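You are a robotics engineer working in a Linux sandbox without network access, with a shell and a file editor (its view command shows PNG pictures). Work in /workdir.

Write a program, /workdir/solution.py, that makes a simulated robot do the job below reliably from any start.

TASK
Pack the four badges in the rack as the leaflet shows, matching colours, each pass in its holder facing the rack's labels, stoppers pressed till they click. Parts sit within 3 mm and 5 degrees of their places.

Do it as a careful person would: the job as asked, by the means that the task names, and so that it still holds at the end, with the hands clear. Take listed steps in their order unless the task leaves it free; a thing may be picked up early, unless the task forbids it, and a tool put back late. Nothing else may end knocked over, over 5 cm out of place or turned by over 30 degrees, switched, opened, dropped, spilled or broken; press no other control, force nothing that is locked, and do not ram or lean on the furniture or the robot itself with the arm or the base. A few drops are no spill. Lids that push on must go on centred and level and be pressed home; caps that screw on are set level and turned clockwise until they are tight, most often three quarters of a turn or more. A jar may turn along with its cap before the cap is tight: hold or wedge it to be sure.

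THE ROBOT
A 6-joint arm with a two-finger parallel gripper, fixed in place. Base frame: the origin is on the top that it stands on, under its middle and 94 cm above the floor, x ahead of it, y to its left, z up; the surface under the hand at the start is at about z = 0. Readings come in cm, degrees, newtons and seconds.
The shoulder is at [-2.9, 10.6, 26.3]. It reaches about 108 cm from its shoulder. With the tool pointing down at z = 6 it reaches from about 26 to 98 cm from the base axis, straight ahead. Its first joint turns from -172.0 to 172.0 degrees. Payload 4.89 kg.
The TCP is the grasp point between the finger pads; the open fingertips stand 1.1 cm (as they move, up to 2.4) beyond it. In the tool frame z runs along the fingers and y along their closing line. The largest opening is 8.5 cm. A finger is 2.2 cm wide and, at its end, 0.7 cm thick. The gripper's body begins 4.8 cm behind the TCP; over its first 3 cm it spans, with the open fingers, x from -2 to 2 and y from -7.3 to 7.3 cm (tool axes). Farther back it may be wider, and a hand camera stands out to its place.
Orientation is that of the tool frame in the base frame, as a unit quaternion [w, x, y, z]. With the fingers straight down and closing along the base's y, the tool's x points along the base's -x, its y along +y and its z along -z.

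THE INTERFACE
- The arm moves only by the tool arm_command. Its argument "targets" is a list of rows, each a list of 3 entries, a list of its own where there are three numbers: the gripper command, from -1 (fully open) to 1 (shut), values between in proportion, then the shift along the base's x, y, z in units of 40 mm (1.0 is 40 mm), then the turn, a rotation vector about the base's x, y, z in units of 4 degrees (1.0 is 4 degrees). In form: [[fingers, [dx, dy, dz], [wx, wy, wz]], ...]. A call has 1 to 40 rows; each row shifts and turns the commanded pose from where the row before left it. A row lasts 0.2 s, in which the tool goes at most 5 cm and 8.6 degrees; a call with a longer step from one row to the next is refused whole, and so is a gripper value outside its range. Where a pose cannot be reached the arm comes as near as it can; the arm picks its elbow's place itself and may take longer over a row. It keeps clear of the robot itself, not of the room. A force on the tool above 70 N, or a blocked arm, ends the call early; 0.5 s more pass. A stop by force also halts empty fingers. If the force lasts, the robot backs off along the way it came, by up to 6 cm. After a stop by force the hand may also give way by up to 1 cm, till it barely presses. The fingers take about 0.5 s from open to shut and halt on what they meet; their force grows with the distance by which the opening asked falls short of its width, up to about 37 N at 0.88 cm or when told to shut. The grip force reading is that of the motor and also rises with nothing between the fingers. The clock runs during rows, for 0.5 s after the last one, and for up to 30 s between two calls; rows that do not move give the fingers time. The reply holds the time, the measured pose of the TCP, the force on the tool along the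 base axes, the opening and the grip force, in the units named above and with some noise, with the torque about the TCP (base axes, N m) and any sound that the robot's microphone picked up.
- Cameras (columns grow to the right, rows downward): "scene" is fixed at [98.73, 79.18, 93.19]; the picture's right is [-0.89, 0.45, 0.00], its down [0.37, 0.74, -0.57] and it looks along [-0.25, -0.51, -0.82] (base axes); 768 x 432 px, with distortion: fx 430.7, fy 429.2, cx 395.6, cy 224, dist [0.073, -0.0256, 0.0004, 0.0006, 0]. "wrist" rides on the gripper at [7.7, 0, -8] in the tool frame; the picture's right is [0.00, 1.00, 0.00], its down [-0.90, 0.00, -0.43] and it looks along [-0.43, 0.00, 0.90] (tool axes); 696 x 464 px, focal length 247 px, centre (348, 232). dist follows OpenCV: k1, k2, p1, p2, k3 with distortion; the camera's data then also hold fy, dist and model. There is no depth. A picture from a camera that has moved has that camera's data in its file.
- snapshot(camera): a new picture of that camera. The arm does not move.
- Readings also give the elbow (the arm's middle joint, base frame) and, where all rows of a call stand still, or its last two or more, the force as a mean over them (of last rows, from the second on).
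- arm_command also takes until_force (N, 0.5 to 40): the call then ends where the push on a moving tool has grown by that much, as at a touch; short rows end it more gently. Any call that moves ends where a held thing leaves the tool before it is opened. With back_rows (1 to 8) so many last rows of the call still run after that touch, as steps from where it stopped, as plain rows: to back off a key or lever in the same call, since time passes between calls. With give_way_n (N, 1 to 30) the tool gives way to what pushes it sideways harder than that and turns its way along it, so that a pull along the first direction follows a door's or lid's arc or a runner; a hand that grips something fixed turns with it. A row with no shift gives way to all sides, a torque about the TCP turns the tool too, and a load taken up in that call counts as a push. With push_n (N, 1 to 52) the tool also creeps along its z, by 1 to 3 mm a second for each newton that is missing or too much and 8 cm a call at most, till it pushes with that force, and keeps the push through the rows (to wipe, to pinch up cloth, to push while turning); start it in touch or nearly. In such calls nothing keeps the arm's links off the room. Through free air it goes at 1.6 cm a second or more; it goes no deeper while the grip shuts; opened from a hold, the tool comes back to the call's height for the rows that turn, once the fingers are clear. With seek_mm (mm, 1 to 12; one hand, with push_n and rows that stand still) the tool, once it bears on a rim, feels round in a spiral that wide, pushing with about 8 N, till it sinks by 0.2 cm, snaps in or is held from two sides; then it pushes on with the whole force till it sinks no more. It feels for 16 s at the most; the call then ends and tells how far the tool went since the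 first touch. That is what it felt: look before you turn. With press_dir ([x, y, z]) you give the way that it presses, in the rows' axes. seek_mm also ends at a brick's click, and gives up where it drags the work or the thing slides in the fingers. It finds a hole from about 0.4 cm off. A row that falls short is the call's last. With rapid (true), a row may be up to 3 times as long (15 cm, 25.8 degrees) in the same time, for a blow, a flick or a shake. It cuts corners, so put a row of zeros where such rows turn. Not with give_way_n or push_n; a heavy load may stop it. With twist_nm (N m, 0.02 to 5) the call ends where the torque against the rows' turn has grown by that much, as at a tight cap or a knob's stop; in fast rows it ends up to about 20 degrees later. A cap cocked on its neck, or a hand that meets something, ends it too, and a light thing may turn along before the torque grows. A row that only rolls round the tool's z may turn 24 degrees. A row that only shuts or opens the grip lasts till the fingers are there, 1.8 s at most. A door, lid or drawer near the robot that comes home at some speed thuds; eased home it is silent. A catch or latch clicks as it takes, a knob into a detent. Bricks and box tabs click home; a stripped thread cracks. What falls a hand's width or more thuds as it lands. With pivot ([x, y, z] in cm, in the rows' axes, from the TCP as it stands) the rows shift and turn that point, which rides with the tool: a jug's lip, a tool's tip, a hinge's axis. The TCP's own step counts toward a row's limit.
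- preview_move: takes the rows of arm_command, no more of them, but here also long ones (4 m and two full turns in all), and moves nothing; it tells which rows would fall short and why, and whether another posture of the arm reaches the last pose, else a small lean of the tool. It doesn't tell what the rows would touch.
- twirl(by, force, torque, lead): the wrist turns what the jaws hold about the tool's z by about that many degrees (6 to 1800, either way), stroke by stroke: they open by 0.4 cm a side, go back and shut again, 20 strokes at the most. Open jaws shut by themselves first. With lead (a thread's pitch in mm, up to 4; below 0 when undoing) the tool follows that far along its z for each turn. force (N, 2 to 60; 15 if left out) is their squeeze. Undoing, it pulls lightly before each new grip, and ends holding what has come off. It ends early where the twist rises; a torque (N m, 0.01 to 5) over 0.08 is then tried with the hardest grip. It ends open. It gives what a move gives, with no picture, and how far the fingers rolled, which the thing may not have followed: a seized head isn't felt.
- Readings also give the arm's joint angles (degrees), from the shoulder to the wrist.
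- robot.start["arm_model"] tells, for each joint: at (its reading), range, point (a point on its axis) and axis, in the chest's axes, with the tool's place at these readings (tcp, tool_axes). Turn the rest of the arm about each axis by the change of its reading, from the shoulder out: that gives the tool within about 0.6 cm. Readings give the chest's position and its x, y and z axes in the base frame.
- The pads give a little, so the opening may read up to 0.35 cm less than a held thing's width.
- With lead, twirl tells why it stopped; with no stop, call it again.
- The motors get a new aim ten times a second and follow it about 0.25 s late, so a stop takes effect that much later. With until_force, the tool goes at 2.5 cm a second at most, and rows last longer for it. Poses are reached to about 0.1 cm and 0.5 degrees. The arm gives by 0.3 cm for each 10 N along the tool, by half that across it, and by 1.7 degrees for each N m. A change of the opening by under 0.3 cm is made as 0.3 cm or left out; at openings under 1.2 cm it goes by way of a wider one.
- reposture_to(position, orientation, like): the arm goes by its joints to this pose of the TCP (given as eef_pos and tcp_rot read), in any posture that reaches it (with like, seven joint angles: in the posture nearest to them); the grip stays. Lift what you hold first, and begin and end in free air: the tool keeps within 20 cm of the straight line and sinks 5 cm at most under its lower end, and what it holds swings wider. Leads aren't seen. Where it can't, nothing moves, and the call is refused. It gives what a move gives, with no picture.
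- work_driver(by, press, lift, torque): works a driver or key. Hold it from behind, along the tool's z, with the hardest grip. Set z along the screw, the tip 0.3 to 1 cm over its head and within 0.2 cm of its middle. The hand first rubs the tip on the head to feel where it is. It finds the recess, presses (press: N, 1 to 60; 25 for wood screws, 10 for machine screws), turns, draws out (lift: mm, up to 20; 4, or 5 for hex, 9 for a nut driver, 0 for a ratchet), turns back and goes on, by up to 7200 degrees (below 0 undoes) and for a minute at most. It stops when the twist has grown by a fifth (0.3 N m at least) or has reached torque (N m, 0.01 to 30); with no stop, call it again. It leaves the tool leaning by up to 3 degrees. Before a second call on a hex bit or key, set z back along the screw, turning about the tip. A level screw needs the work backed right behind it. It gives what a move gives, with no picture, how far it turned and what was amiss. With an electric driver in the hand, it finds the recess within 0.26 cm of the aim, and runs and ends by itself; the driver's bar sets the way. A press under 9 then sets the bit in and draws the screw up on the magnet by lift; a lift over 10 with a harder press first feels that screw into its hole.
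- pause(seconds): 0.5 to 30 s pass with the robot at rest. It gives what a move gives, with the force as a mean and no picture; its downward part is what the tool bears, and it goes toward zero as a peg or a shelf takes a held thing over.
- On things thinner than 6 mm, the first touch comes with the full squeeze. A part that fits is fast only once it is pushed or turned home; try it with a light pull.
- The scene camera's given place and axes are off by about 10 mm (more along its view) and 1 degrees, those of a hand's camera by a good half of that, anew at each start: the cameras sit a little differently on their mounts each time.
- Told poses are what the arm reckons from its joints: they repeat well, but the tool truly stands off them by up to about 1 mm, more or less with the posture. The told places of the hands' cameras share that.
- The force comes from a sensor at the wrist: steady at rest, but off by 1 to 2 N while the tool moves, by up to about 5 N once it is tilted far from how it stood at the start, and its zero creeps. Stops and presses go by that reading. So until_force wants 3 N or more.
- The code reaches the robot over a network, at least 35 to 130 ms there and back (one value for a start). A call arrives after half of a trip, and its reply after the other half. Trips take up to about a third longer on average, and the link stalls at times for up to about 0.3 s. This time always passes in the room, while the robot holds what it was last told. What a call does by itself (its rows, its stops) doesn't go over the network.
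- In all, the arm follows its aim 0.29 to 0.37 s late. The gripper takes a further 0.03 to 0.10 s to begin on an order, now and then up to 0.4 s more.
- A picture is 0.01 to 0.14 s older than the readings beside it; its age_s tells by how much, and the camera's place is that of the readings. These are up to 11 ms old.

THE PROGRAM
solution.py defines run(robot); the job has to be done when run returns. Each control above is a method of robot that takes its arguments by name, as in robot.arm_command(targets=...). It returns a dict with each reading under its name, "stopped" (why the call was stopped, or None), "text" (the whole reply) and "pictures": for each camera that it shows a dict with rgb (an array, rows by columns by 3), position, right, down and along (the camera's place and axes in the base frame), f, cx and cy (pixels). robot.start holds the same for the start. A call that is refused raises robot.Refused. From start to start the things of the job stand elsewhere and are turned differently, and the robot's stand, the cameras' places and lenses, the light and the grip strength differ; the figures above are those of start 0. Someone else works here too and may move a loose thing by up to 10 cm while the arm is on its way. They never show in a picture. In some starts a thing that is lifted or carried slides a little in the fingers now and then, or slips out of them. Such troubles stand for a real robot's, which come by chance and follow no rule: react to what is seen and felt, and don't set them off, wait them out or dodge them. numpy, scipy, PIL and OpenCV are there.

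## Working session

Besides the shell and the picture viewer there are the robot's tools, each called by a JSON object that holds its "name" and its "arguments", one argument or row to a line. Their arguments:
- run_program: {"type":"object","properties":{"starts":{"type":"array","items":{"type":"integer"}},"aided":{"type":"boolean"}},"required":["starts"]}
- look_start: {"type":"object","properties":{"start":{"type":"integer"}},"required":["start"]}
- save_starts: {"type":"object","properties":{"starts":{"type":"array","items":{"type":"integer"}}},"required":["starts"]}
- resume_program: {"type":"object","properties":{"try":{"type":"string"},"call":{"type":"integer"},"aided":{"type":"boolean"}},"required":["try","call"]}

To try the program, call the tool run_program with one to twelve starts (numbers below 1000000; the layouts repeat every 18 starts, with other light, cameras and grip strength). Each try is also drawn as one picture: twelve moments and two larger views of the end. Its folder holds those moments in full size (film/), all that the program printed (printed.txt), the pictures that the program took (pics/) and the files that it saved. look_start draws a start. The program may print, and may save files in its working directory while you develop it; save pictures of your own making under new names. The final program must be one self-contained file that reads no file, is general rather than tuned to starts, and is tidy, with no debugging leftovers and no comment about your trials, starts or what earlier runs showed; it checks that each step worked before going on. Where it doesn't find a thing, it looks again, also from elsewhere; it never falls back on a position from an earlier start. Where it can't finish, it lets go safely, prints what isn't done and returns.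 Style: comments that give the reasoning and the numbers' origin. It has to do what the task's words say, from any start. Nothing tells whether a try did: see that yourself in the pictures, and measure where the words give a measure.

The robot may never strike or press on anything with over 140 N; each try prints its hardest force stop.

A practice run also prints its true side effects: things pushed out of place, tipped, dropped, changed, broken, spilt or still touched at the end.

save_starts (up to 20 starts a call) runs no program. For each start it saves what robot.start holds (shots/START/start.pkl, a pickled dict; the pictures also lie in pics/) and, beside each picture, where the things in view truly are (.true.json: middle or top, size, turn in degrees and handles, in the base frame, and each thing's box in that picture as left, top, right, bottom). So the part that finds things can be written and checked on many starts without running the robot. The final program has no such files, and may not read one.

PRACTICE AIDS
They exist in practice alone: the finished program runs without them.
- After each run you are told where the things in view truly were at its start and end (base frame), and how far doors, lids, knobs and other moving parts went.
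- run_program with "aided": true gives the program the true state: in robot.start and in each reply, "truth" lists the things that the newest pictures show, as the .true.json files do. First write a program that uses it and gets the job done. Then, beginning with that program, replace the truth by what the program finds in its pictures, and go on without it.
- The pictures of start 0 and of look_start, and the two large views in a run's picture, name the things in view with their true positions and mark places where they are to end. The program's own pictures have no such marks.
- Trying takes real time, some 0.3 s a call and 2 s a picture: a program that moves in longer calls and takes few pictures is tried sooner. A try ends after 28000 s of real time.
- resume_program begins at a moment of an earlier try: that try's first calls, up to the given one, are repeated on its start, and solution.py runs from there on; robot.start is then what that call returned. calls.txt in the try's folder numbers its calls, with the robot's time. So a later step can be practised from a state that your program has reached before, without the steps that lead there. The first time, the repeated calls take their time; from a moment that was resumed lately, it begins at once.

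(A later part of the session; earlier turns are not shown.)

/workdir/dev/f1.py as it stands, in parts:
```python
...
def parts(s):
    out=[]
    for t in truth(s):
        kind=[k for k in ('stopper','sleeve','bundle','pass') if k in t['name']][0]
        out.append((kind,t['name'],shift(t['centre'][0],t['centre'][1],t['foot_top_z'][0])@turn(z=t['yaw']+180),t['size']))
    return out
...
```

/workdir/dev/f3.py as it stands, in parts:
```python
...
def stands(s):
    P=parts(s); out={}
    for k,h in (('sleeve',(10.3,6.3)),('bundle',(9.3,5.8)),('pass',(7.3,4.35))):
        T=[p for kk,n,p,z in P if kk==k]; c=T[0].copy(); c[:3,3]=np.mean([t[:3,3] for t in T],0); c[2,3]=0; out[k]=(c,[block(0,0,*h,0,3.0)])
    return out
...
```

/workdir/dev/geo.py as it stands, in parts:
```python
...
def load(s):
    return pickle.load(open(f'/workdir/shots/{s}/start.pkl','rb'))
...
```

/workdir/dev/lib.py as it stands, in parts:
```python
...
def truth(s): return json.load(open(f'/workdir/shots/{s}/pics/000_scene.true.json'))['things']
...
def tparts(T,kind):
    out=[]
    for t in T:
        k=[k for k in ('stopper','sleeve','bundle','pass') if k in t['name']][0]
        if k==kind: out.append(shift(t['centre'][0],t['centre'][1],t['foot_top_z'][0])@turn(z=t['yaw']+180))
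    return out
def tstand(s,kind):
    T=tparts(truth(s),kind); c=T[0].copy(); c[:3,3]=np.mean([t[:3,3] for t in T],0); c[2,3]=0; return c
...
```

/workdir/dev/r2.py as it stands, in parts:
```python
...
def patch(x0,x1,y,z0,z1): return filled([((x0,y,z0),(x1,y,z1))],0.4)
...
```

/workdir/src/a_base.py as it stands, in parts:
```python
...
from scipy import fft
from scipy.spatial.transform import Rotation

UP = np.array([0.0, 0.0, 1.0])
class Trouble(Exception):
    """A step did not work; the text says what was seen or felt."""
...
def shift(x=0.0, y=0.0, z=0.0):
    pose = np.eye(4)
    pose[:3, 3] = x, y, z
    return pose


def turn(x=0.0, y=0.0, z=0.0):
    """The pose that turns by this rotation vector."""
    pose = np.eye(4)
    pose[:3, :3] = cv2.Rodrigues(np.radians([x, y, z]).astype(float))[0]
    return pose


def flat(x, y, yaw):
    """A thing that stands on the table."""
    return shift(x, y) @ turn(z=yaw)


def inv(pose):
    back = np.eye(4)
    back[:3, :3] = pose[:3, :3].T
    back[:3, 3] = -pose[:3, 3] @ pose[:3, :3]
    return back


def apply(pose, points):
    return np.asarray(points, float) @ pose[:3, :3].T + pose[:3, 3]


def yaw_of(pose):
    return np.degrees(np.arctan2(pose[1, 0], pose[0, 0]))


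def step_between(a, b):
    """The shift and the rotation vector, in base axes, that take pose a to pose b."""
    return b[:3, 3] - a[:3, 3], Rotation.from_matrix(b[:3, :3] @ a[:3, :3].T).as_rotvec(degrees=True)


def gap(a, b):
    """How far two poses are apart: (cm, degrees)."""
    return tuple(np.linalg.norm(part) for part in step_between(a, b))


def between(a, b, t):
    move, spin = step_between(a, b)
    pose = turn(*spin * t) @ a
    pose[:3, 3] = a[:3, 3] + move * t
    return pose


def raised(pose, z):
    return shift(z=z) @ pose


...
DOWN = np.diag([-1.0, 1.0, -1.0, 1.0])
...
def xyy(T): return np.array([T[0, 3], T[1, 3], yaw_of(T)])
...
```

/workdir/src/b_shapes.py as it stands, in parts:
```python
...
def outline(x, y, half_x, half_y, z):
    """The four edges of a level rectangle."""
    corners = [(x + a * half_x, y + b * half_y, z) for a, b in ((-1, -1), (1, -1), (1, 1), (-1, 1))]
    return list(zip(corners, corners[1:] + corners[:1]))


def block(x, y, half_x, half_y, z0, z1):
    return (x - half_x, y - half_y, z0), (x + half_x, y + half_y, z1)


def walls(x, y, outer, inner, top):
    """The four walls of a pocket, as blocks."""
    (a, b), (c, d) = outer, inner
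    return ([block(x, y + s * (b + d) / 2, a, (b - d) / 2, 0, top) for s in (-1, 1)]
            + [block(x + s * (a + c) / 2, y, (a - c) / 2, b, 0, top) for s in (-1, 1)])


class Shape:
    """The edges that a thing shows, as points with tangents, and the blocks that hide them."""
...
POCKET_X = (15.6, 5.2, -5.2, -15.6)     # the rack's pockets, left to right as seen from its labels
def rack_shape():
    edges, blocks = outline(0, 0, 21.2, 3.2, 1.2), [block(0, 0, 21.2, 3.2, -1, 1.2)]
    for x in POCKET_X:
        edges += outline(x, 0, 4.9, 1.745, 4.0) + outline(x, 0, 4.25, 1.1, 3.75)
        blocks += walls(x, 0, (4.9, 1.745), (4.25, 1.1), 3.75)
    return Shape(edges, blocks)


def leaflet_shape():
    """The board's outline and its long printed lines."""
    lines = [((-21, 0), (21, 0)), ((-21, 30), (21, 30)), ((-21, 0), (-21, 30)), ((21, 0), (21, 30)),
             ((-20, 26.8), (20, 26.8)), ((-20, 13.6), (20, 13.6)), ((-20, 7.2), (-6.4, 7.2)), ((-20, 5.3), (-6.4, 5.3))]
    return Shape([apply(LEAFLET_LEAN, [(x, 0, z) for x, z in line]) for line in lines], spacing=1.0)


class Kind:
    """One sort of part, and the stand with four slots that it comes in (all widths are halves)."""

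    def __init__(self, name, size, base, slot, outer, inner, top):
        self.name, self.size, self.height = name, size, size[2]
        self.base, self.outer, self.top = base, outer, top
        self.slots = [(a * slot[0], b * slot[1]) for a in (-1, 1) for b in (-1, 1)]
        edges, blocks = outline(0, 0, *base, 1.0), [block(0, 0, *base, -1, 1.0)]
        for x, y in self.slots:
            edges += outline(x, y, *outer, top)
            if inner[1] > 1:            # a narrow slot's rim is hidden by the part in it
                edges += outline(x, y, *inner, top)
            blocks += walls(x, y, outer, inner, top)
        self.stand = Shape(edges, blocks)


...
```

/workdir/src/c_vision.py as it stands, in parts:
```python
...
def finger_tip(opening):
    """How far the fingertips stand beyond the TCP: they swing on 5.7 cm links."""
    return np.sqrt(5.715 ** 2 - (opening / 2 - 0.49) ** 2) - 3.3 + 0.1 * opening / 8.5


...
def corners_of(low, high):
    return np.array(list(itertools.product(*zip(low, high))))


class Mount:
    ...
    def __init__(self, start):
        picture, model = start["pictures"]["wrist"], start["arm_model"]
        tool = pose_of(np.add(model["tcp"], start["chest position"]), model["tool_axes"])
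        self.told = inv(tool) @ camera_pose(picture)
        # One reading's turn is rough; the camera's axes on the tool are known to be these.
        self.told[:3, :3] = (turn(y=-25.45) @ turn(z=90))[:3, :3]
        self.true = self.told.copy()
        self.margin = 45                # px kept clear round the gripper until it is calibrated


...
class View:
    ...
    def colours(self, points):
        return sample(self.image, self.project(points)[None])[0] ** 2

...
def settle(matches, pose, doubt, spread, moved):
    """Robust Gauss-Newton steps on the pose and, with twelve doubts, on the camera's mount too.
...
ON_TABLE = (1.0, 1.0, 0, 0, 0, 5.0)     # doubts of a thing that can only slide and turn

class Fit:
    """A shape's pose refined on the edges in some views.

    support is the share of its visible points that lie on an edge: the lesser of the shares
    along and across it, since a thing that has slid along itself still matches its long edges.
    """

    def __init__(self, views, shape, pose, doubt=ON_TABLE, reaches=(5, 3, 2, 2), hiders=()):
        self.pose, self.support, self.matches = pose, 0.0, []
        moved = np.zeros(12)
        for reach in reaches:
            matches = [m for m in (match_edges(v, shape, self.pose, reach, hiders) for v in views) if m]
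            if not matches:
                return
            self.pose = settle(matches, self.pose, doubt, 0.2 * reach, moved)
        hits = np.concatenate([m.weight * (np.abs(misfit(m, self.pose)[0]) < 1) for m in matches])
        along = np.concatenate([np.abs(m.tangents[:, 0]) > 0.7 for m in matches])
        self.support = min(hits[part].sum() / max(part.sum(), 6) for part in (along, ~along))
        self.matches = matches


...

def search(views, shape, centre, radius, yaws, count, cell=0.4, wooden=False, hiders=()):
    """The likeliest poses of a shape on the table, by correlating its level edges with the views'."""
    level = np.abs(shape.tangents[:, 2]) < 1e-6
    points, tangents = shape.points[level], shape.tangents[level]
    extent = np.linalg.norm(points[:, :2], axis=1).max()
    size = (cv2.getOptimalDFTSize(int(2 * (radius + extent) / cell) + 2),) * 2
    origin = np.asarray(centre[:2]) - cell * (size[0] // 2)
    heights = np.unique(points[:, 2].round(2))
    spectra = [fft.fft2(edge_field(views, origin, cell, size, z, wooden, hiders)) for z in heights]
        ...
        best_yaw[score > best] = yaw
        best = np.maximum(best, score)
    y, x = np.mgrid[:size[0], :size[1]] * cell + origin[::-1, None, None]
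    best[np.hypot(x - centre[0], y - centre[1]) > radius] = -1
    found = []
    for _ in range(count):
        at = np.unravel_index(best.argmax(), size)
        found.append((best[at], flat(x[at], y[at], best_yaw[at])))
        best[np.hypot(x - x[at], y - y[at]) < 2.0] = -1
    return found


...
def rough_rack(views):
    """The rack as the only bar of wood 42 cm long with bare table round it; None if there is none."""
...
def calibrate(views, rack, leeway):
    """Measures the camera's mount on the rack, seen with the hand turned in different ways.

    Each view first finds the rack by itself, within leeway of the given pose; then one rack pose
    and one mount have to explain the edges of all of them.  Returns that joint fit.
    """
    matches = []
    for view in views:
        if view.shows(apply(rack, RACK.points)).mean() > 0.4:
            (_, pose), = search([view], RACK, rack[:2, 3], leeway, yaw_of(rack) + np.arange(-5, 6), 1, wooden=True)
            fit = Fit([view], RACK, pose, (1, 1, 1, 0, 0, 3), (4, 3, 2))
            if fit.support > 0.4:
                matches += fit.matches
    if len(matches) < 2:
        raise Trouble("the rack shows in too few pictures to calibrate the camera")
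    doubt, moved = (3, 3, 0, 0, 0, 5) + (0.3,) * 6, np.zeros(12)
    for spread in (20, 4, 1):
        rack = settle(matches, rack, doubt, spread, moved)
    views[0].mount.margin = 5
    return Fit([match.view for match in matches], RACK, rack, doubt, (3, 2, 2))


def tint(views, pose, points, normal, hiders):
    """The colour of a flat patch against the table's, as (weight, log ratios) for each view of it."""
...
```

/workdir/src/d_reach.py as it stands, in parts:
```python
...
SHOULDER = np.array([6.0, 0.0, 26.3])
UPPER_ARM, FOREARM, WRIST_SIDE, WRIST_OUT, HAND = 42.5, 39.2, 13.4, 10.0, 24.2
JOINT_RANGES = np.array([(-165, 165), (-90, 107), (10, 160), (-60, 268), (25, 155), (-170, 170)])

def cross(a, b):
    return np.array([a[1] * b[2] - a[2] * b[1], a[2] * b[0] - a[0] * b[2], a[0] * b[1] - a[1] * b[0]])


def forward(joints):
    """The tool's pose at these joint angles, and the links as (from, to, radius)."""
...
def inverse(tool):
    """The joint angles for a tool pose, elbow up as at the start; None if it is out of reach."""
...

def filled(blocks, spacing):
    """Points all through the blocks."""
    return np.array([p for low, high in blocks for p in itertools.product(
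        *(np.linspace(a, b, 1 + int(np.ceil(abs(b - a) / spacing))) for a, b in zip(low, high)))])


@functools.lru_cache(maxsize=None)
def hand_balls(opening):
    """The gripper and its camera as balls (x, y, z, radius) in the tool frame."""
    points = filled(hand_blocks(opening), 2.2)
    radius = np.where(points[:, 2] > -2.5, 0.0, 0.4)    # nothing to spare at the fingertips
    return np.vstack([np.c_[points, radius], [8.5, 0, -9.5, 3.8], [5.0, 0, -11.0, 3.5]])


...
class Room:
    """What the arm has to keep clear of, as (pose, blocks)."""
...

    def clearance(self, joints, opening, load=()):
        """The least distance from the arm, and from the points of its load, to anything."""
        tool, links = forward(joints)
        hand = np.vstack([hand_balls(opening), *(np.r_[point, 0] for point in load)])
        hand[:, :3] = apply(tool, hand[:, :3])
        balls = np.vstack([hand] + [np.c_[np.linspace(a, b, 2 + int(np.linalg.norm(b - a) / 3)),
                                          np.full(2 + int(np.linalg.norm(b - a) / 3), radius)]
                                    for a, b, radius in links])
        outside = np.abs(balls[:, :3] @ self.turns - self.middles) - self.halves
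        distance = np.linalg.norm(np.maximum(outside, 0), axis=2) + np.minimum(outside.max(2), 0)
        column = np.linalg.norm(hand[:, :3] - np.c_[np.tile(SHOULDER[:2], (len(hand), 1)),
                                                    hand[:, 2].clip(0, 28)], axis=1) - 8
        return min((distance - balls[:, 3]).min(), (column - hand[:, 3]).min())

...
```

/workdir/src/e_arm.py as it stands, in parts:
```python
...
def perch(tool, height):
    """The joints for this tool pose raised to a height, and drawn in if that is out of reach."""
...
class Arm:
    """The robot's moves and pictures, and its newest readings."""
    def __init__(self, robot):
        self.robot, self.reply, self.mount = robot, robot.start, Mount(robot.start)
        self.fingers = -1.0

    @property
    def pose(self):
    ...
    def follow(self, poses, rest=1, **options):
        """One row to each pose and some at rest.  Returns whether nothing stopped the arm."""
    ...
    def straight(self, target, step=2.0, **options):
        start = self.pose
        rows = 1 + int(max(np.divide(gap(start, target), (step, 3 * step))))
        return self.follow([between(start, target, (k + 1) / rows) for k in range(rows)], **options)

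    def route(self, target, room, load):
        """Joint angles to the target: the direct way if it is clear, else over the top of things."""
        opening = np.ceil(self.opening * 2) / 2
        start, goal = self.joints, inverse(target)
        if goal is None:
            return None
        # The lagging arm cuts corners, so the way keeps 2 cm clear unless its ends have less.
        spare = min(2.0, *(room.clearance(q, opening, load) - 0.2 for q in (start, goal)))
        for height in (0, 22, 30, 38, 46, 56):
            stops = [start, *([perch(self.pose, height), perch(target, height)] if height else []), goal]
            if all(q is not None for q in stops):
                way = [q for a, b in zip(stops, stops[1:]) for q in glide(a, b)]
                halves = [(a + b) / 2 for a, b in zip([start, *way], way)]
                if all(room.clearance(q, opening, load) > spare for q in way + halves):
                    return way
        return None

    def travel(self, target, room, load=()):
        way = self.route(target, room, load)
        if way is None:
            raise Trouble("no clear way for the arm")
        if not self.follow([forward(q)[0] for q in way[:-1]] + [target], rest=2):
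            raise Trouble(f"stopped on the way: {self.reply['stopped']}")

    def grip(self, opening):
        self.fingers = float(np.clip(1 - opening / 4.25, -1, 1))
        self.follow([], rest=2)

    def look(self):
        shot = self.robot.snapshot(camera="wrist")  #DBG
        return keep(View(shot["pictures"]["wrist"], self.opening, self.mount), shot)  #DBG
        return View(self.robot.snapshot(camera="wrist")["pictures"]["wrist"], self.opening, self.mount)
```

```bash
cd /workdir; python - <<'E'
s=open('src/b_shapes.py').read()
i=s.index('class Kind:')
s=s[:i]+'''def patch(half_x, y, z0, z1):
    """Points all over an upright rectangle on a part's face."""
    return filled([((-half_x, y, z0), (half_x, y, z1))], 0.4)


# How a thing is gripped by its faces: the height of its top, how far below that the fingertips
# go, the opening to come with, and the width that the gripper then reads.
Hold = collections.namedtuple("Hold", "top depth opening width")


class Kind:
    """One sort of part, and the stand with four slots that it comes in (all widths are halves)."""

    def __init__(self, name, size, hold, base, slot, outer, inner, top):
        self.name, self.size, self.hold = name, size, Hold(size[2], *hold)
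        self.base, self.top = base, top
        self.slots = [(a * slot[0], b * slot[1]) for a in (-1, 1) for b in (-1, 1)]
        wide = inner[1] > 1             # a wide slot shows its rim and has room for a finger
        edges, blocks = outline(0, 0, *base, 1.0), [block(0, 0, *base, -1, 1.0)]
        for x, y in self.slots:
            edges += outline(x, y, *outer, top) + (outline(x, y, *inner, top) if wide else [])
            blocks += walls(x, y, outer, inner, top)
        self.stand = Shape(edges, blocks)
        # The stand is pulled by an empty slot: by its outer wall if it is wide, else by both walls.
        thickness = outer[1] - inner[1] if wide else 2 * outer[1]
        self.handle, self.handle_offset = Hold(top, 1.3, thickness + 1.8, thickness), outer[1] - thickness / 2


LEAFLET_LEAN = turn(x=31)
RACK, LEAFLET = rack_shape(), leaflet_shape()
SLEEVE = Kind("sleeve", (4.2, 1.05, 11.6), (2.4, 4.5, 2.1), (10.3, 6.3), (5.3, 3.8), (4.8, 1.65), (4.3, 1.15), 2.8)
BUNDLE = Kind("bundle", (3.7, 0.65, 10.4), (0.95, 2.5, 0.16), (9.3, 5.8), (4.8, 4.2), (4.1, 0.8), (3.6, 0.3), 2.8)
PASS = Kind("pass", (2.7, 0.04, 8.56), (1.2, 2.5, 0.08), (7.3, 4.35), (3.8, 3.0), (3.3, 0.6), (2.8, 0.1), 3.2)
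STOPPER = Shape(outline(0, 0, 4.2, 1.05, 1.7) + outline(0, 0, 4.2, 1.05, 0.6),
                [block(0, 0, 4.2, 1.05, 0.6, 1.7)], 0.3)
# A stopper is held by its head alone: fingertips lower than that would land on the sleeve's rim.
STOPPER_HOLD = Hold(1.7, 0.95, 4.0, 2.1)
RIM = 12.8                              # the top of a sleeve in the rack
'''
s=s.replace('''def walls(x, y''','''def filled(blocks, spacing):
    """Points all through the blocks."""
    return np.array([p for low, high in blocks for p in itertools.product(
        *(np.linspace(a, b, 1 + int(np.ceil(abs(b - a) / spacing))) for a, b in zip(low, high)))])


def walls(x, y''')
open('src/b_shapes.py','w').write(s)
s=open('src/d_reach.py').read()
i=s.index('def filled'); j=s.index('@functools.lru_cache')
s=s[:i]+s[j:]
s=s.replace("np.array([(-165, 165), (-90, 107), (10, 160), (-60, 268), (25, 155), (-170, 170)])","np.array([(-168, 168), (-93, 110), (8, 162), (-64, 271), (15, 165), (-174, 174)])")
i=s.index('    def clearance')
s=s[:i]+'''    def distance(self, points):
        """How far each point is from the nearest thing; below 0 inside it."""
        outside = np.abs(points @ self.turns - self.middles) - self.halves
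        return (np.linalg.norm(np.maximum(outside, 0), axis=2) + np.minimum(outside.max(2), 0)).min(0)

    def clearance(self, joints, opening, load=()):
        """The least distance from the arm, and from the points of its load, to anything."""
        tool, links = forward(joints)
        hand = np.vstack([hand_balls(opening), np.c_[np.reshape(load, (-1, 3)), np.zeros(len(load))]])
        points, radii = [apply(tool, hand[:, :3])], [hand[:, 3]]
        column = np.linalg.norm(points[0] - points[0].clip([*SHOULDER[:2], 0], SHOULDER), axis=1) - 8
        for a, b, radius in links:
            points.append(np.linspace(a, b, 2 + int(np.linalg.norm(b - a) / 2.5)))
            radii.append(np.full(len(points[-1]), radius))
        return min((self.distance(np.vstack(points)) - np.concatenate(radii)).min(), (column - radii[0]).min())

    def admits(self, tools, opening, spare=0.3):
        """Whether the arm reaches all these tool poses, touching nothing, with travel left for corrections."""
        joints = [inverse(tool) for tool in tools]
        if any(q is None for q in joints):
            return False
        travel_left = np.minimum(joints - JOINT_RANGES[:, 0], JOINT_RANGES[:, 1] - joints)
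        return ((travel_left > (4, 4, 9, 4, 10, 4)).all() and np.ptp(joints, axis=0)[5] < 150
                and all(self.clearance(q, opening) > spare for q in joints))


def grasps(hold, most):
    """Tool poses, in the thing's frame, for a grip on its top edge; the upright ones first.

    A grip on the faces leaves the hand free to lean in their plane, which adds up to 14 cm of reach.
    """
    for lean in sorted(range(-most, most + 1, 5), key=abs):
        corner = 1.1 * abs(np.sin(np.radians(lean)))    # a leaning fingertip's corner goes lower
        for flip in (0, 180):
            yield (shift(z=hold.top - hold.depth + corner) @ turn(y=lean) @ turn(z=flip) @ DOWN
                   @ shift(z=-finger_tip(hold.width)))
'''
open('src/d_reach.py','w').write(s)
s=open('src/a_base.py').read().replace("from scipy.spatial","from scipy.optimize import linear_sum_assignment\nfrom scipy.spatial")
s=s.replace("#DBG}",'''def tparts(kind):
    return [(t, shift(*t['centre'])) for t in _TRUTH[0] or [] if [k for k in ('stopper', 'sleeve', 'bundle', 'pass') if k in t['name']][0] == kind]
def tcheck(label, kind, pose, height):
    c = apply(pose, (0, 0, height / 2)); T = tparts(kind)
    if T:
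        t = min(T, key=lambda t: np.linalg.norm(t[1][:3, 3] - c))[0]
        log('TRUE', label, t['name'], 'off', apply(inv(pose), t['centre']) - (0, 0, height / 2), 'yaw', round(float((t['yaw'] + 180 - yaw_of(pose) + 180) % 360 - 180), 1), 'tilt', t['tilt'], t['foot_top_z'])
#DBG}''')
open('src/a_base.py','w').write(s)
E
cat > src/f_kit.py <<'E'

# ------------------------------------------------------------------------- finding the kit

# log(red / green), log(blue / green) and log lightness against the table, as the wrist camera shows them.
COLOURS = {"orange": (0.55, -0.8, -0.95), "black": (0.12, -0.15, -1.35),
           "blue": (-0.25, 0.35, -0.95), "green": (-0.25, -0.4, -1.0)}
# For each coloured kind: the patch that shows its colour; two patches that differ on one face
# only; and that face (a pass's front has a white field, a holder's back a clip).
MARKS = {PASS: (patch(2.0, 0.1, 7.2, 8.1), patch(2.0, 0.1, 7.2, 8.1), patch(2.0, 0.1, 5.0, 6.0), 1),
         BUNDLE: (patch(2.8, 0.6, 3.2, 4.8), patch(0.7, 0.3, 6.2, 7.0), patch(0.3, 0.2, 6.6, 7.4) + (2.1, 0, 0), -1)}
FOUND = 0.4                             # the least support of a true fit


def hue(tints):
    """One colour from several views of a patch, in the terms of COLOURS."""
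    red, green, blue = np.average([t[2] for t in tints], 0, [t[1] for t in tints])
    return np.array([red - green, blue - green, (red + green + blue) / 3])


def name_colours(hues, names):
    """Gives each hue another of the names."""
    cost = [[np.sum((h - COLOURS[name]) ** 2) for name in names] for h in hues]
    return [names[k] for k in linear_sum_assignment(cost)[1]]


class Stand:
    """A stand, and the parts still in it as {slot: (colour, turn of the part's front)}."""

    def __init__(self, kind, pose):
        self.kind, self.pose = kind, pose
        self.parts = {slot: (None, 0) for slot in kind.slots}
        self.home = None                # where it stood before it was pulled nearer

    def part(self, slot):
        return self.pose @ shift(*slot, 1.0) @ turn(z=self.parts[slot][1])


class Kit:
    """What is known of the things on the table, and the looks that find it out."""

    def __init__(self, arm):
        self.arm, self.rack, self.leaflet = arm, None, None
        self.stands, self.stoppers = {}, []
        self.labels = []                # each pocket's colour
        self.packed = [0] * 4           # how many of the four steps are done at each pocket

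    def things(self, *without, slim=False):
        """All known things but the named ones, as (pose, blocks); slim keeps to what blocks the sight."""
        things = {}
        if self.rack is not None:
            things["rack"] = self.rack, RACK.blocks if slim else [RACK.blocks[0], block(0, 0, 20.5, 1.75, 0, 4)]
            for k, x in enumerate(POCKET_X):
                if self.packed[k] > slim:
                    size = (3.5, 0.1, 1.5, 11.9) if slim else (4.2, 1.05, 0, RIM + 1.2 * (self.packed[k] > 3))
                    things[k] = self.rack, [block(x, 0, *size)]
        if self.leaflet is not None:
            things["board"] = self.leaflet @ LEAFLET_LEAN, [block(0, -0.2, 21.8, 0.4, 0, 30.2)]
            things["prop"] = self.leaflet, [block(0, -10, 15, 10, 0, 1), block(0, -13, 11, 6, 0, 9)]
        for kind, stand in self.stands.items():
            things[kind] = stand.pose, kind.stand.blocks if slim else [block(0, 0, *kind.base, 0, kind.top)]
            half_x, half_y, height = kind.size
            for slot in stand.parts:
                if not (slim and kind is SLEEVE):
                    things[kind, slot] = stand.part(slot), [block(0, 0, half_x, 0.06 if slim else half_y + 0.4, 0, height)]
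        for k, pose in enumerate(self.stoppers):
            things["stopper", k] = pose, [block(0, 0, 4.2, 1.05, 0, 1.7)]
        return [thing for name, thing in things.items() if name not in without]

    def room(self, *without):
        return Room(self.things(*without))

    def hiders(self, *without):
        return self.things(*without, slim=True)

    def on_table(self, points):
        """Whether the points lie among the things, and so on the table, whose edges are not known."""
        corners = [apply(pose, corners_of(*b)) for pose, blocks in self.things("board") for b in blocks]
        hull = cv2.convexHull(np.vstack(corners + [np.zeros((1, 3))])[:, :2].astype(np.float32))
        return all(cv2.pointPolygonTest(hull, p[:2].tolist(), True) > -0.5 for p in points)

    def look_at(self, point, yaw, distance, tilt=0):
        """A view of the point with the camera looking along yaw, as a list; empty if the arm can't get it."""
        room = self.room()
        outward = np.r_[point[:2] - SHOULDER[:2], 0]
        axis = cross(outward, UP) / np.linalg.norm(outward)
        for lean, extra in itertools.product((0, 12, -15, 24, -30, 36, 48, 60), (0, 8)):
            tool = (shift(*point) @ turn(*axis * lean) @ turn(z=yaw) @ turn(y=-tilt)
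                    @ shift(z=distance + extra) @ DOWN)
            if tool[2, 3] > 17 and room.admits([tool], 8.5, 2) and self.arm.route(tool, room, self.arm.load):
                self.arm.travel(tool, room)
                return [self.arm.look()]
        return []

    def sweep(self, radius, height, azimuths):
        """Views along an arc high over the table, with the pictures' long side pointing outward."""
        views = []
        for azimuth in sorted(azimuths, reverse=bool(self.arm.pose[1, 3] > 0)):
            self.arm.travel(flat(*SHOULDER[:2], azimuth) @ shift(radius, 0, height) @ turn(z=-90) @ DOWN, self.room())
            views.append(self.arm.look())
        return views

    def roll_views(self, point, height):
        """Four views from one place over the point.  Only the last joint turns, so that the arm's
        own error, which changes with its posture, is the same in all of them."""
        room, joints = self.room(), None
        outward = np.degrees(np.arctan2(point[1], point[0] - SHOULDER[0]))
        rolls = np.array([-135, -45, 45, 135]) * (1 if self.arm.joints[5] < 0 else -1)
        for level in range(height, 45, 3):
            joints = perch(flat(*point[:2], outward) @ DOWN, level)
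            tools = [forward([*joints[:5], roll])[0] for roll in rolls] if joints is not None else []
            if tools and all(room.admits([tool], 8.5, 2) for tool in tools):
                return [self.arm.travel(tool, room) or self.arm.look() for tool in tools]
        return []

    def explore(self):
        """Finds the rack, calibrates the camera on it, and finds everything else."""
        arm = self.arm
        # Nothing is known yet, so the hand goes straight up and stays above the leaflet, 26 cm high.
        arm.straight(raised(arm.pose, max(45 - arm.pose[2, 3], 0)), step=4)
        _TAG[0] = 'survey'  #DBG
        views = self.sweep(52, 58, range(-90, 91, 30))
        rack = rough_rack(views)
        if rack is None:
            views += self.sweep(66, 45, range(-125, 126, 25))
            rack = rough_rack(views)
        if rack is None:
            raise Trouble("the rack was not found")
        _TAG[0] = 'high'  #DBG
        high = self.roll_views(rack[:3, 3], 32)
        views += high
        fit = calibrate(views, rack, 4)
        self.rack = fit.pose
        log('high calibration', xyy(self.rack), fit.support, arm.mount.true[:3, 3])  #DBG
        self.read_labels(views)
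        self.find_leaflet(views)
        for kind in (SLEEVE, BUNDLE, PASS):
            self.find_stand(kind, views, self.rack, 60)
        # The inserts need the camera right to 0.05 cm at close range, so it is calibrated again there.
        _TAG[0] = 'low'  #DBG
        ends = sorted((apply(self.rack, (x, 0, 0)) for x in (-7, 7)), key=np.linalg.norm)
        low = self.roll_views(ends[0], 17)
        fit = Fit(low + high, RACK, self.rack, CALIBRATION, (4, 3, 2, 2), self.hiders("rack"))
        log('low calibration', xyy(fit.pose), fit.support, arm.mount.true[:3, 3])  #DBG
        if fit.support < FOUND:
            raise Trouble("the camera could not be calibrated")
        self.rack = fit.pose
        views += low
        self.find_leaflet(views)
        self.stoppers = self.spot_stoppers(views, self.rack, 65)
        for pose in self.stoppers: tcheck('stopper', 'stopper', pose, 1.7)  #DBG

    def read_labels(self, views):
        """Turns the rack's frame so that y points to the labels, and reads their colours."""
        hiders, sides = self.hiders(), []
        for rack in (self.rack, self.rack @ turn(z=180)):
            tints = [tint(views, rack @ shift(x), filled([block(0, 2.55, 3.6, 0.3, 1.25, 1.25)], 0.3), UP, hiders)
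                     + tint(views, rack @ shift(x), patch(3.6, 1.8, 1.9, 3.4), (0, 1, 0), hiders) for x in POCKET_X]
            seen = [hue(t) for t in tints if t]
            sides.append((np.std(seen, 0).sum() if len(seen) > 1 else 0, rack, seen))
        spread, self.rack, seen = max(sides, key=lambda side: side[0])
        log('labels', [round(float(s[0]), 2) for s in sides], np.array(seen))  #DBG
        if spread < 0.4 or len(seen) < 4:   # plain wood spreads by 0.15, the labels by about 1
            if len(views) > 30:
                raise Trouble("the rack's labels were not found")
            return self.read_labels(views + [view for yaw in (-90, 90) for x in (-10, 10) for view in self.look_at(
                apply(self.rack, (x, 0, 0)), yaw_of(self.rack) + yaw, 36)])
        self.labels = name_colours(seen, list(COLOURS))

    def find_leaflet(self, views):
        """The leaflet stands behind the rack, and is found only so that the arm keeps off it."""
        for centre, radius, yaws in ((apply(self.rack, (0, -32, 0)), 22, yaw_of(self.rack) + np.arange(-27, 28, 1.5)),
                                     (self.rack[:3, 3], 70, np.arange(0, 360, 2))):
            fits = [Fit(views, LEAFLET, pose, (2, 2, 0, 0, 0, 3), (6, 4, 3, 2),
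                        [(pose @ LEAFLET_LEAN, [block(0, -0.3, 20, 0.2, 1, 29)])])
                    for _, pose in search(views, LEAFLET, centre, radius, yaws, 5, cell=0.5)]
            best = max(fits, key=lambda fit: fit.support)
            log('leaflet', xyy(inv(self.rack) @ best.pose), [round(float(f.support), 2) for f in fits])  #DBG
            if best.support > 0.25:
                self.leaflet = best.pose
                return
        raise Trouble("the leaflet, which the arm has to keep off, was not found")

    def find_stand(self, kind, views, near, radius):
        """The likeliest place of a stand where no other wooden thing is known to be."""
        others = Room([(self.rack, [block(0, 0, 21.2, 3.2, 0, 4)])] + [
            (s.pose, [block(0, 0, *k.base, 0, 4)]) for k, s in self.stands.items() if k is not kind])
        for score, pose in search(views, kind.stand, near[:2, 3], radius, range(0, 180, 4), 60, 0.5, wooden=True):
            if score > 0.3 and others.distance(apply(pose, kind.stand.points) * (1, 1, 0) + 2 * UP).min() > -1:
                log('stand', kind.name, xyy(pose), score)  #DBG
                stand = self.stands.setdefault(kind, Stand(kind, pose))
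                stand.pose = pose if (inv(stand.pose) @ pose)[0, 0] > 0 else pose @ turn(z=180)
                return stand
        raise Trouble(f"the stand of the {kind.name}s was not found")

    def study(self, kind):
        """Looks at a stand from both sides for its exact place and its parts' colours and fronts."""
        stand = self.stands[kind]
        _TAG[0] = 'study ' + kind.name  #DBG
        views = []
        for yaw in sorted((-90, 90), key=lambda y: gap(self.arm.pose, stand.pose @ turn(z=y) @ DOWN)[1]):
            views += self.look_at(apply(stand.pose, (0, 0, 4)), yaw_of(stand.pose) + yaw, 26, 12)
        self.find_stand(kind, views, stand.pose, 14)
        fits = []
        for _, pose in search(views, kind.stand, stand.pose[:2, 3], 2.5, yaw_of(stand.pose) + np.arange(-4, 5),
                              3, 0.15, wooden=True, apart=0.6):
            stand.pose = pose
            fits.append(Fit(views, kind.stand, pose, hiders=self.hiders(kind)))
        best = max(fits, key=lambda fit: fit.support)
        stand.pose = best.pose
        log('studied', kind.name, xyy(best.pose), [round(float(f.support), 2) for f in fits])  #DBG
        if kind in MARKS:
            self.read_parts(stand, views)
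        for slot in stand.parts: tcheck(str(stand.parts[slot]), kind.name, stand.part(slot), kind.size[2])  #DBG

    def read_parts(self, stand, views):
        coloured, mark, plain, marked_face = MARKS[stand.kind]
        hiders, hues, votes = self.hiders(), [], []
        for slot in stand.parts:
            tints, vote = [], []
            for front in (1, -1):
                face = stand.pose @ shift(*slot, 1.0) @ turn(z=90 - 90 * front)
                tints += tint(views, face, coloured, (0, 1, 0), hiders)
                for view in views:
                    a, b = (tint([view], face, points, (0, 1, 0), hiders) for points in (mark, plain))
                    if a and b:         # the mark differs by over 0.5, a plain face by under 0.15
                        contrast = np.linalg.norm(a[0][2] - b[0][2])
                        log('  mark', slot, front, contrast)  #DBG
                        vote.append(np.clip(contrast / 0.3 - 1, -1, 1) * front * marked_face)
            if not tints:
                raise Trouble(f"a {stand.kind.name}'s colour could not be seen")
            hues.append(hue(tints))
            votes.append(sum(vote))
        wanted = [c for c, done in zip(self.labels, self.packed) if done == STEPS.index(stand.kind)]
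        log('hues', np.array(hues), 'votes', np.array(votes))  #DBG
        for slot, colour, vote in zip(list(stand.parts), name_colours(hues, wanted), votes):
            # A part whose own faces tell little is taken to face as the others in its stand do.
            stand.parts[slot] = colour, 0 if vote + 0.2 * sum(votes) > 0 else 180

    def spot_stoppers(self, views, near, radius):
        """The stoppers that lie within the radius, the surest first."""
        hiders, taken = self.hiders(*(("stopper", k) for k in range(4))), self.room(*(("stopper", k) for k in range(4)))
        top = filled([block(0, 0, 3.6, 0.6, 1.7, 1.7)], 0.6)
        found = []
        for score, pose in search(views, STOPPER, near[:2, 3], radius, range(0, 180, 5), 14, 0.35, hiders=hiders):
            fit = Fit(views, STOPPER, pose, reaches=(3, 2, 2), hiders=hiders)
            tints = tint(views, fit.pose, top, UP, hiders)
            log('  stopper?', xyy(fit.pose), score, fit.support, hue(tints) if tints else None)  #DBG
            # A stopper's top is at least as light as the table, and lies inside no other thing.
            if (score > 0.55 and fit.support > FOUND and tints and np.abs(hue(tints)[:2]).max() < 0.15
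                    and hue(tints)[2] > -0.12 and taken.distance(apply(fit.pose, top)).min() > 0):
                found.append((score + fit.support, fit.pose))
        stoppers = []
        for _, pose in sorted(found, key=lambda f: -f[0]):
            if all(gap(pose, other)[0] > 4.5 or abs(apply(inv(other), pose[:3, 3])[1]) > 2 for other in stoppers):
                stoppers.append(pose)
        return stoppers[:sum(done < 4 for done in self.packed)]


STEPS = [SLEEVE, BUNDLE, PASS]
E
cat > src/g_pack.py <<'E'

# -------------------------------------------------------------------------------- packing

CARRY = RIM + 2.5                       # a carried part's foot passes this high over the rack
# Where to try next, in cm along and across the pocket, when a part lands on a rim.
FEEL = [(0, 0), (0.3, 0), (-0.3, 0), (0, 0.2), (0, -0.2), (0.6, 0), (-0.6, 0), (1.0, 0), (-1.0, 0)]


class Packer:
    def __init__(self, robot):
        self.arm = Arm(robot)
        self.kit = Kit(self.arm)
        self.grasp = None               # the tool's pose in the frame of the thing that it holds

    def pocket(self, k, turned):
        return self.kit.rack @ shift(POCKET_X[k]) @ turn(z=turned)

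    def plan(self, pose, hold, name, pockets, turns, most):
        """(grasp, pocket, turn) with the least lean that serves both to take a part and to put it in."""
        room, rack_room = self.kit.room(name), self.kit.room(name, *pockets)
        lift = max(hold.top + 2, 6)
        low = 1.2 if hold is SLEEVE.hold else RIM + hold.depth - hold.top
        for pair in itertools.batched(grasps(hold, most), 2):
            options = []
            for grasp in pair:
                if room.admits([raised(pose @ grasp, z) for z in (0, 2, 4, lift)], hold.opening):
                    roll = inverse(pose @ grasp)[5]
                    for k, turned in itertools.product(pockets, turns):
                        tools = [self.pocket(k, turned) @ shift(z=z) @ grasp for z in (low, CARRY)]
                        if self.kit.room(name, k).admits(tools, hold.opening):
                            way = abs(self.arm.joints[5] - roll) + abs(roll - inverse(tools[0])[5])
                            options.append((-gap(tools[0], shift(*SHOULDER))[0] // 3, way, (grasp, k, turned)))
            if options:
                return min(options, key=lambda option: option[:2])[2]
        return None

    def hover(self, pose, grasp, hold):
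        """Brings the open hand just over a grasp and takes a picture there."""
        self.arm.grip(hold.opening)
        self.arm.travel(raised(pose @ grasp, hold.depth + 3), self.kit.room())
        return self.arm.look()

    def take(self, pose, grasp, hold, slack=0.12):
        """Goes down on a thing and grips it; gives it up again if the width isn't right."""
        arm, tool = self.arm, pose @ grasp
        arm.straight(raised(tool, hold.depth + 0.8))
        arrived = arm.straight(tool, step=0.3, until_force=5)
        if arrived:
            arm.grip(0)
        if not arrived or abs(arm.opening - hold.width) > min(slack, hold.width * 0.6):
            felt = f"the grip read {arm.opening} cm" if arrived else "the fingers landed on something"
            self.let_go(hold)
            raise Trouble(felt)
        # The pads line the thing up between them; in their plane it stays as it stood.
        move, spin = step_between(np.eye(4), inv(tool) @ arm.pose)
        self.grasp = grasp @ shift(move[0], 0, move[2]) @ turn(y=spin[1])

    def lift(self, size):
        arm = self.arm
        arm.load = apply(inv(self.grasp), filled([block(0, 0, size[0], size[1], 0, size[2])], 2.5))
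        if not arm.straight(raised(arm.pose, max(size[2] + 2, 6)), step=1.5):
            raise Trouble(f"stopped while lifting: {arm.reply['stopped']}")

    def let_go(self, hold):
        self.arm.grip(hold.opening if hold.width > 1 else 1.6)
        self.arm.load, self.grasp = (), None
        self.arm.straight(raised(self.arm.pose, hold.depth + 3))

    def bring(self, k, turned, kind, height):
        """Carries the held part over its pocket, and measures the pocket's place from there."""
        _TAG[0] = 'over pocket ' + kind  #DBG
        self.arm.travel(self.pocket(k, turned) @ shift(z=CARRY) @ self.grasp, self.kit.room())
        view = self.arm.look()
        tcheck('carried', kind, self.arm.pose @ inv(self.grasp), height)  #DBG
        fit = Fit([view], RACK, self.kit.rack, hiders=self.kit.hiders("rack"))
        log('rack', xyy(inv(self.kit.rack) @ fit.pose), fit.support)  #DBG
        if fit.support < FOUND:
            raise Trouble("the rack is not where it was")
        self.kit.rack = fit.pose
        return self.pocket(k, turned)

    def put(self, place, x, y, z, step=1.5, **options):
        """Moves the held part's foot to this spot in the place's frame; returns the height it got to."""
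        self.arm.straight(place @ shift(x, y, z) @ self.grasp, step, **options)
        log('   foot', (x, y, z), apply(inv(place) @ self.arm.pose @ inv(self.grasp), (0, 0, 0)))  #DBG
        return (self.arm.pose @ inv(self.grasp))[2, 3]

    def enter(self, place, y, rim, depth):
        """Lowers the held part past a rim, feeling round if it lands on it; returns the x that worked."""
        for dx, dy in FEEL:
            self.put(place, dx, y + dy, rim + 0.7)
            if self.put(place, dx, y + dy, rim - depth, 0.15, until_force=4) < rim - depth + 0.15:
                return dx
            self.put(place, dx, y + dy, rim + 0.7)
        raise Trouble("the part would not go in")

    def insert_sleeve(self, place):
        x = self.enter(place, 0, 4.0, 1.0)
        if self.put(place, x / 2, 0, 0.8, 0.2, until_force=6) > 2.0:
            raise Trouble("the sleeve stuck above its pocket's floor")

    def insert_bundle(self, place):
        # The gripped plate lies 0.1 behind the bundle's middle.
        x = self.enter(place, -0.1, RIM, 1.0)
        foot = RIM + 0.25 + BUNDLE.hold.depth - BUNDLE.hold.top
        if self.put(place, x, -0.1, foot, 0.4, until_force=5) > foot + 0.3:
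            raise Trouble("the bundle stuck in its sleeve")

    def insert_pass(self, place):
        """The holder's slot is 0.18 wide and the holder has 0.25 of play, so the slot can't be aimed
        at.  The pass goes down in front of the holder's plate, backs up to it and follows it in."""
        self.enter(place, 0.45, RIM, 2.0)
        for x in (0, 0.25, -0.25, 0.5, -0.5, 0.8, -0.8):
            self.put(place, x, 0.3, 10.6, 0.5)
            self.put(place, x, -0.18, 10.6, 0.2)
            if self.put(place, x, -0.18, 8.6, 0.12, until_force=3.5) < 8.8:
                break
            self.put(place, x, -0.18, 10.6, 0.5)
        else:
            raise Trouble("the pass did not find its holder's slot")
        foot = RIM + 0.25 + PASS.hold.depth - PASS.hold.top
        self.put(place, x, 0.05, 8.3, 0.2, until_force=3.5)
        if self.put(place, x, 0.05, foot, 0.25, until_force=3.5) > foot + 0.3:
            raise Trouble("the pass stuck in its holder")

    def insert_stopper(self, place):
        """Returns whether it clicked; that takes about 20 N."""
        self.enter(place, 0, RIM, 0.3)
        self.arm.straight(raised(self.arm.pose, -2.0), 0.12, until_force=28)
        return bool(self.arm.reply.get("heard"))

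    def pack_from(self, kind):
        """Takes one more part from its stand to the rack."""
        kit, stand = self.kit, self.kit.stands[kind]
        open_pockets = [k for k in range(4) if kit.packed[k] == STEPS.index(kind)]

        def plan(slot, most):
            pockets = [k for k in open_pockets if stand.parts[slot][0] in (None, kit.labels[k])]
            return self.plan(stand.part(slot), kind.hold, (kind, slot), pockets, (0, 180) if kind is SLEEVE else (0,), most)

        slots = sorted(stand.parts, key=lambda slot: gap(stand.part(slot), shift(*SHOULDER))[0])
        slot, chosen = next(((slot, found) for slot in slots if (found := plan(slot, 30))), (None, None))
        if not chosen:
            if self.pull_nearer(stand, lambda: all(plan(slot, 20) for slot in slots)):
                return
            slot, chosen = next(((slot, found) for slot in slots if (found := plan(slot, 55))), (None, None))
        if not chosen:
            raise Trouble(f"no {kind.name} is within reach")
        grasp, k, turned = chosen
        log('== take', kind.name, slot, stand.parts[slot], 'pocket', k, 'lean', np.degrees(np.arccos(-grasp[2, 2])))  #DBG
        self.check_stand(stand, self.hover(stand.part(slot), grasp, kind.hold))
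        tcheck('to take', kind.name, stand.part(slot), kind.size[2])  #DBG
        self.take(stand.part(slot), grasp, kind.hold)
        _TAG[0] = 'gripped ' + kind.name; self.arm.look(); tcheck('gripped', kind.name, self.arm.pose @ inv(self.grasp), kind.size[2])  #DBG
        del stand.parts[slot]
        self.lift(kind.size)
        place = self.bring(k, turned, kind.name, kind.size[2])
        {SLEEVE: self.insert_sleeve, BUNDLE: self.insert_bundle, PASS: self.insert_pass}[kind](place)
        self.let_go(kind.hold)
        _TAG[0] = 'placed ' + kind.name; self.arm.look(); tcheck('placed', kind.name, place @ shift(z={SLEEVE: 1.2, BUNDLE: 1.5, PASS: 1.9}[kind]), kind.size[2])  #DBG
        kit.packed[k] += 1

    def check_stand(self, stand, view):
        fit = Fit([view], stand.kind.stand, stand.pose, hiders=self.kit.hiders(stand.kind))
        log('stand check', xyy(inv(stand.pose) @ fit.pose), fit.support)  #DBG
        if fit.support < FOUND:
            raise Trouble(f"the stand of the {stand.kind.name}s is not where it was")
        stand.pose = fit.pose

    def pull_nearer(self, stand, good):
        """Slides a stand the shortest free way to where good() holds.  Returns whether it did."""
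        start = stand.pose
        inward = np.degrees(np.arctan2(*(SHOULDER - start[:3, 3])[1::-1]))
        moves = itertools.product(range(2, 19, 2), range(-60, 61, 20), range(-45, 46, 15))
        for length, bearing, spin in sorted(moves, key=lambda m: m[0] + abs(m[1]) / 60 + abs(m[2]) / 8):
            goal = shift(*apply(turn(z=inward + bearing), (length, 0, 0))) @ start @ turn(z=spin)
            if self.slides_freely(stand, goal):
                stand.pose = goal
                fine = good()
                stand.pose = start
                if fine and self.slide(stand, goal):
                    stand.home = start if stand.home is None else stand.home
                    return True
        return False

    def slides_freely(self, stand, goal):
        kind = stand.kind
        room = self.kit.room(kind, *((kind, slot) for slot in stand.parts))
        rim = filled([block(0, 0, *kind.base, 1.5, 1.5)], 1.5)
        gaps = [room.distance(apply(between(stand.pose, goal, t), rim)).min() for t in np.linspace(0, 1, 9)]
        return min(gaps) > min(1.0, gaps[0] - 0.1) and self.kit.on_table(apply(goal, corners_of(*kind.stand.blocks[0])))

    def slide(self, stand, goal):
        """Slides a stand by an empty slot's wall.  Returns False if there is no such grip."""
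        kind, start = stand.kind, stand.pose
        rooms = []
        for stand.pose in (goal, between(start, goal, 0.5), start):
            rooms.append((stand.pose, self.kit.room(kind)))
        for grasp, (x, y) in itertools.product(grasps(kind.handle, 50), set(kind.slots) - set(stand.parts)):
            grasp = shift(x, y + np.sign(y) * kind.handle_offset) @ grasp
            if (all(room.admits([pose @ grasp, raised(pose @ grasp, 4.5)], kind.handle.opening) for pose, room in rooms)
                    and abs(inverse(start @ grasp)[5] - inverse(goal @ grasp)[5]) < 120):
                break
        else:
            return False
        log('== slide', kind.name, xyy(inv(start) @ goal), (x, y), 'lean', np.degrees(np.arccos(-grasp[2, 2])))  #DBG
        self.check_stand(stand, self.hover(start, grasp, kind.handle))
        self.take(stand.pose, grasp, kind.handle, slack=0.3)
        rows = 1 + int(max(np.divide(gap(stand.pose, goal), (0.5, 2))))
        self.arm.follow([between(stand.pose, goal, (k + 1) / rows) @ self.grasp for k in range(rows)], until_force=12)
        reached = self.arm.pose @ inv(self.grasp)
        stand.pose = flat(*reached[:2, 3], yaw_of(reached))
        self.arm.grip(kind.handle.opening)
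        self.let_go(kind.handle)
        return True

    def pack_stopper(self):
        kit, hold = self.kit, STOPPER_HOLD
        pockets = [k for k in range(4) if kit.packed[k] == 3]
        if not kit.stoppers:
            raise Trouble("no stopper is in sight")
        plans = [(n, self.plan(pose, hold, ("stopper", n), pockets, (0, 180), 25)) for n, pose in enumerate(kit.stoppers)]
        n, chosen = next((plan for plan in plans if plan[1]), (0, None))
        if not chosen:
            return self.fetch_stopper(n, pockets)
        grasp, k, turned = chosen
        log('== take stopper', xyy(kit.stoppers[n]), 'pocket', k, 'lean', np.degrees(np.arccos(-grasp[2, 2])))  #DBG
        self.take_stopper(n, grasp, 0.12)
        place = self.bring(k, turned, "stopper", 1.7)
        clicked = self.insert_stopper(place)
        self.let_go(hold)
        _TAG[0] = 'placed stopper'; self.arm.look(); tcheck(f'placed {clicked}', 'stopper', place @ shift(z=12.2), 1.7)  #DBG
        kit.packed[k] += 1

    def take_stopper(self, n, grasp, slack, opening=STOPPER_HOLD.opening):
        kit, hold = self.kit, STOPPER_HOLD._replace(opening=opening)
        pose = kit.stoppers[n]
        view, hiders = self.hover(pose, grasp, hold), kit.hiders(("stopper", n))
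        (_, guess), = search([view], STOPPER, pose[:2, 3], 1.5, yaw_of(pose) + np.arange(-12, 13, 2), 1, 0.12, hiders=hiders)
        fit = Fit([view], STOPPER, guess, hiders=hiders)
        log('stopper check', xyy(inv(pose) @ fit.pose), fit.support)  #DBG
        if fit.support < FOUND:
            raise Trouble("the stopper is not where it was")
        kit.stoppers[n] = fit.pose
        tcheck('to take', 'stopper', fit.pose, 1.7)  #DBG
        self.take(fit.pose, grasp, hold, slack)
        _TAG[0] = 'gripped stopper'; self.arm.look(); tcheck('gripped', 'stopper', self.arm.pose @ inv(self.grasp), 1.7)  #DBG
        del kit.stoppers[n]
        self.lift((4.2, 1.05, 1.7))

    def fetch_stopper(self, n, pockets):
        """Takes a stopper that lies far off or hemmed in by any grip, and lays it where a good one fits."""
        kit, pose, name = self.kit, self.kit.stoppers[n], ("stopper", n)
        room, best = kit.room(name), (0.2, None, None)
        for x, skew in itertools.product((0, -3, 3), (0, -20, 20, -40, 40)):
            opening = 4.0 + abs(skew) / 13
            for grasp in grasps(STOPPER_HOLD, 55):
                grasp = shift(x) @ turn(z=skew) @ grasp
                if room.admits([pose @ grasp, raised(pose @ grasp, 6)], opening, best[0]):
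                    merit = min(room.clearance(inverse(pose @ grasp), opening), 0.75)
                    merit -= abs(skew) / 400 + abs(x) / 40 + (1 + grasp[2, 2]) / 3
                    best = max(best, (merit, grasp, opening), key=lambda b: b[0])
        _, grasp, opening = best
        if grasp is None:
            raise Trouble("a stopper lies out of reach")
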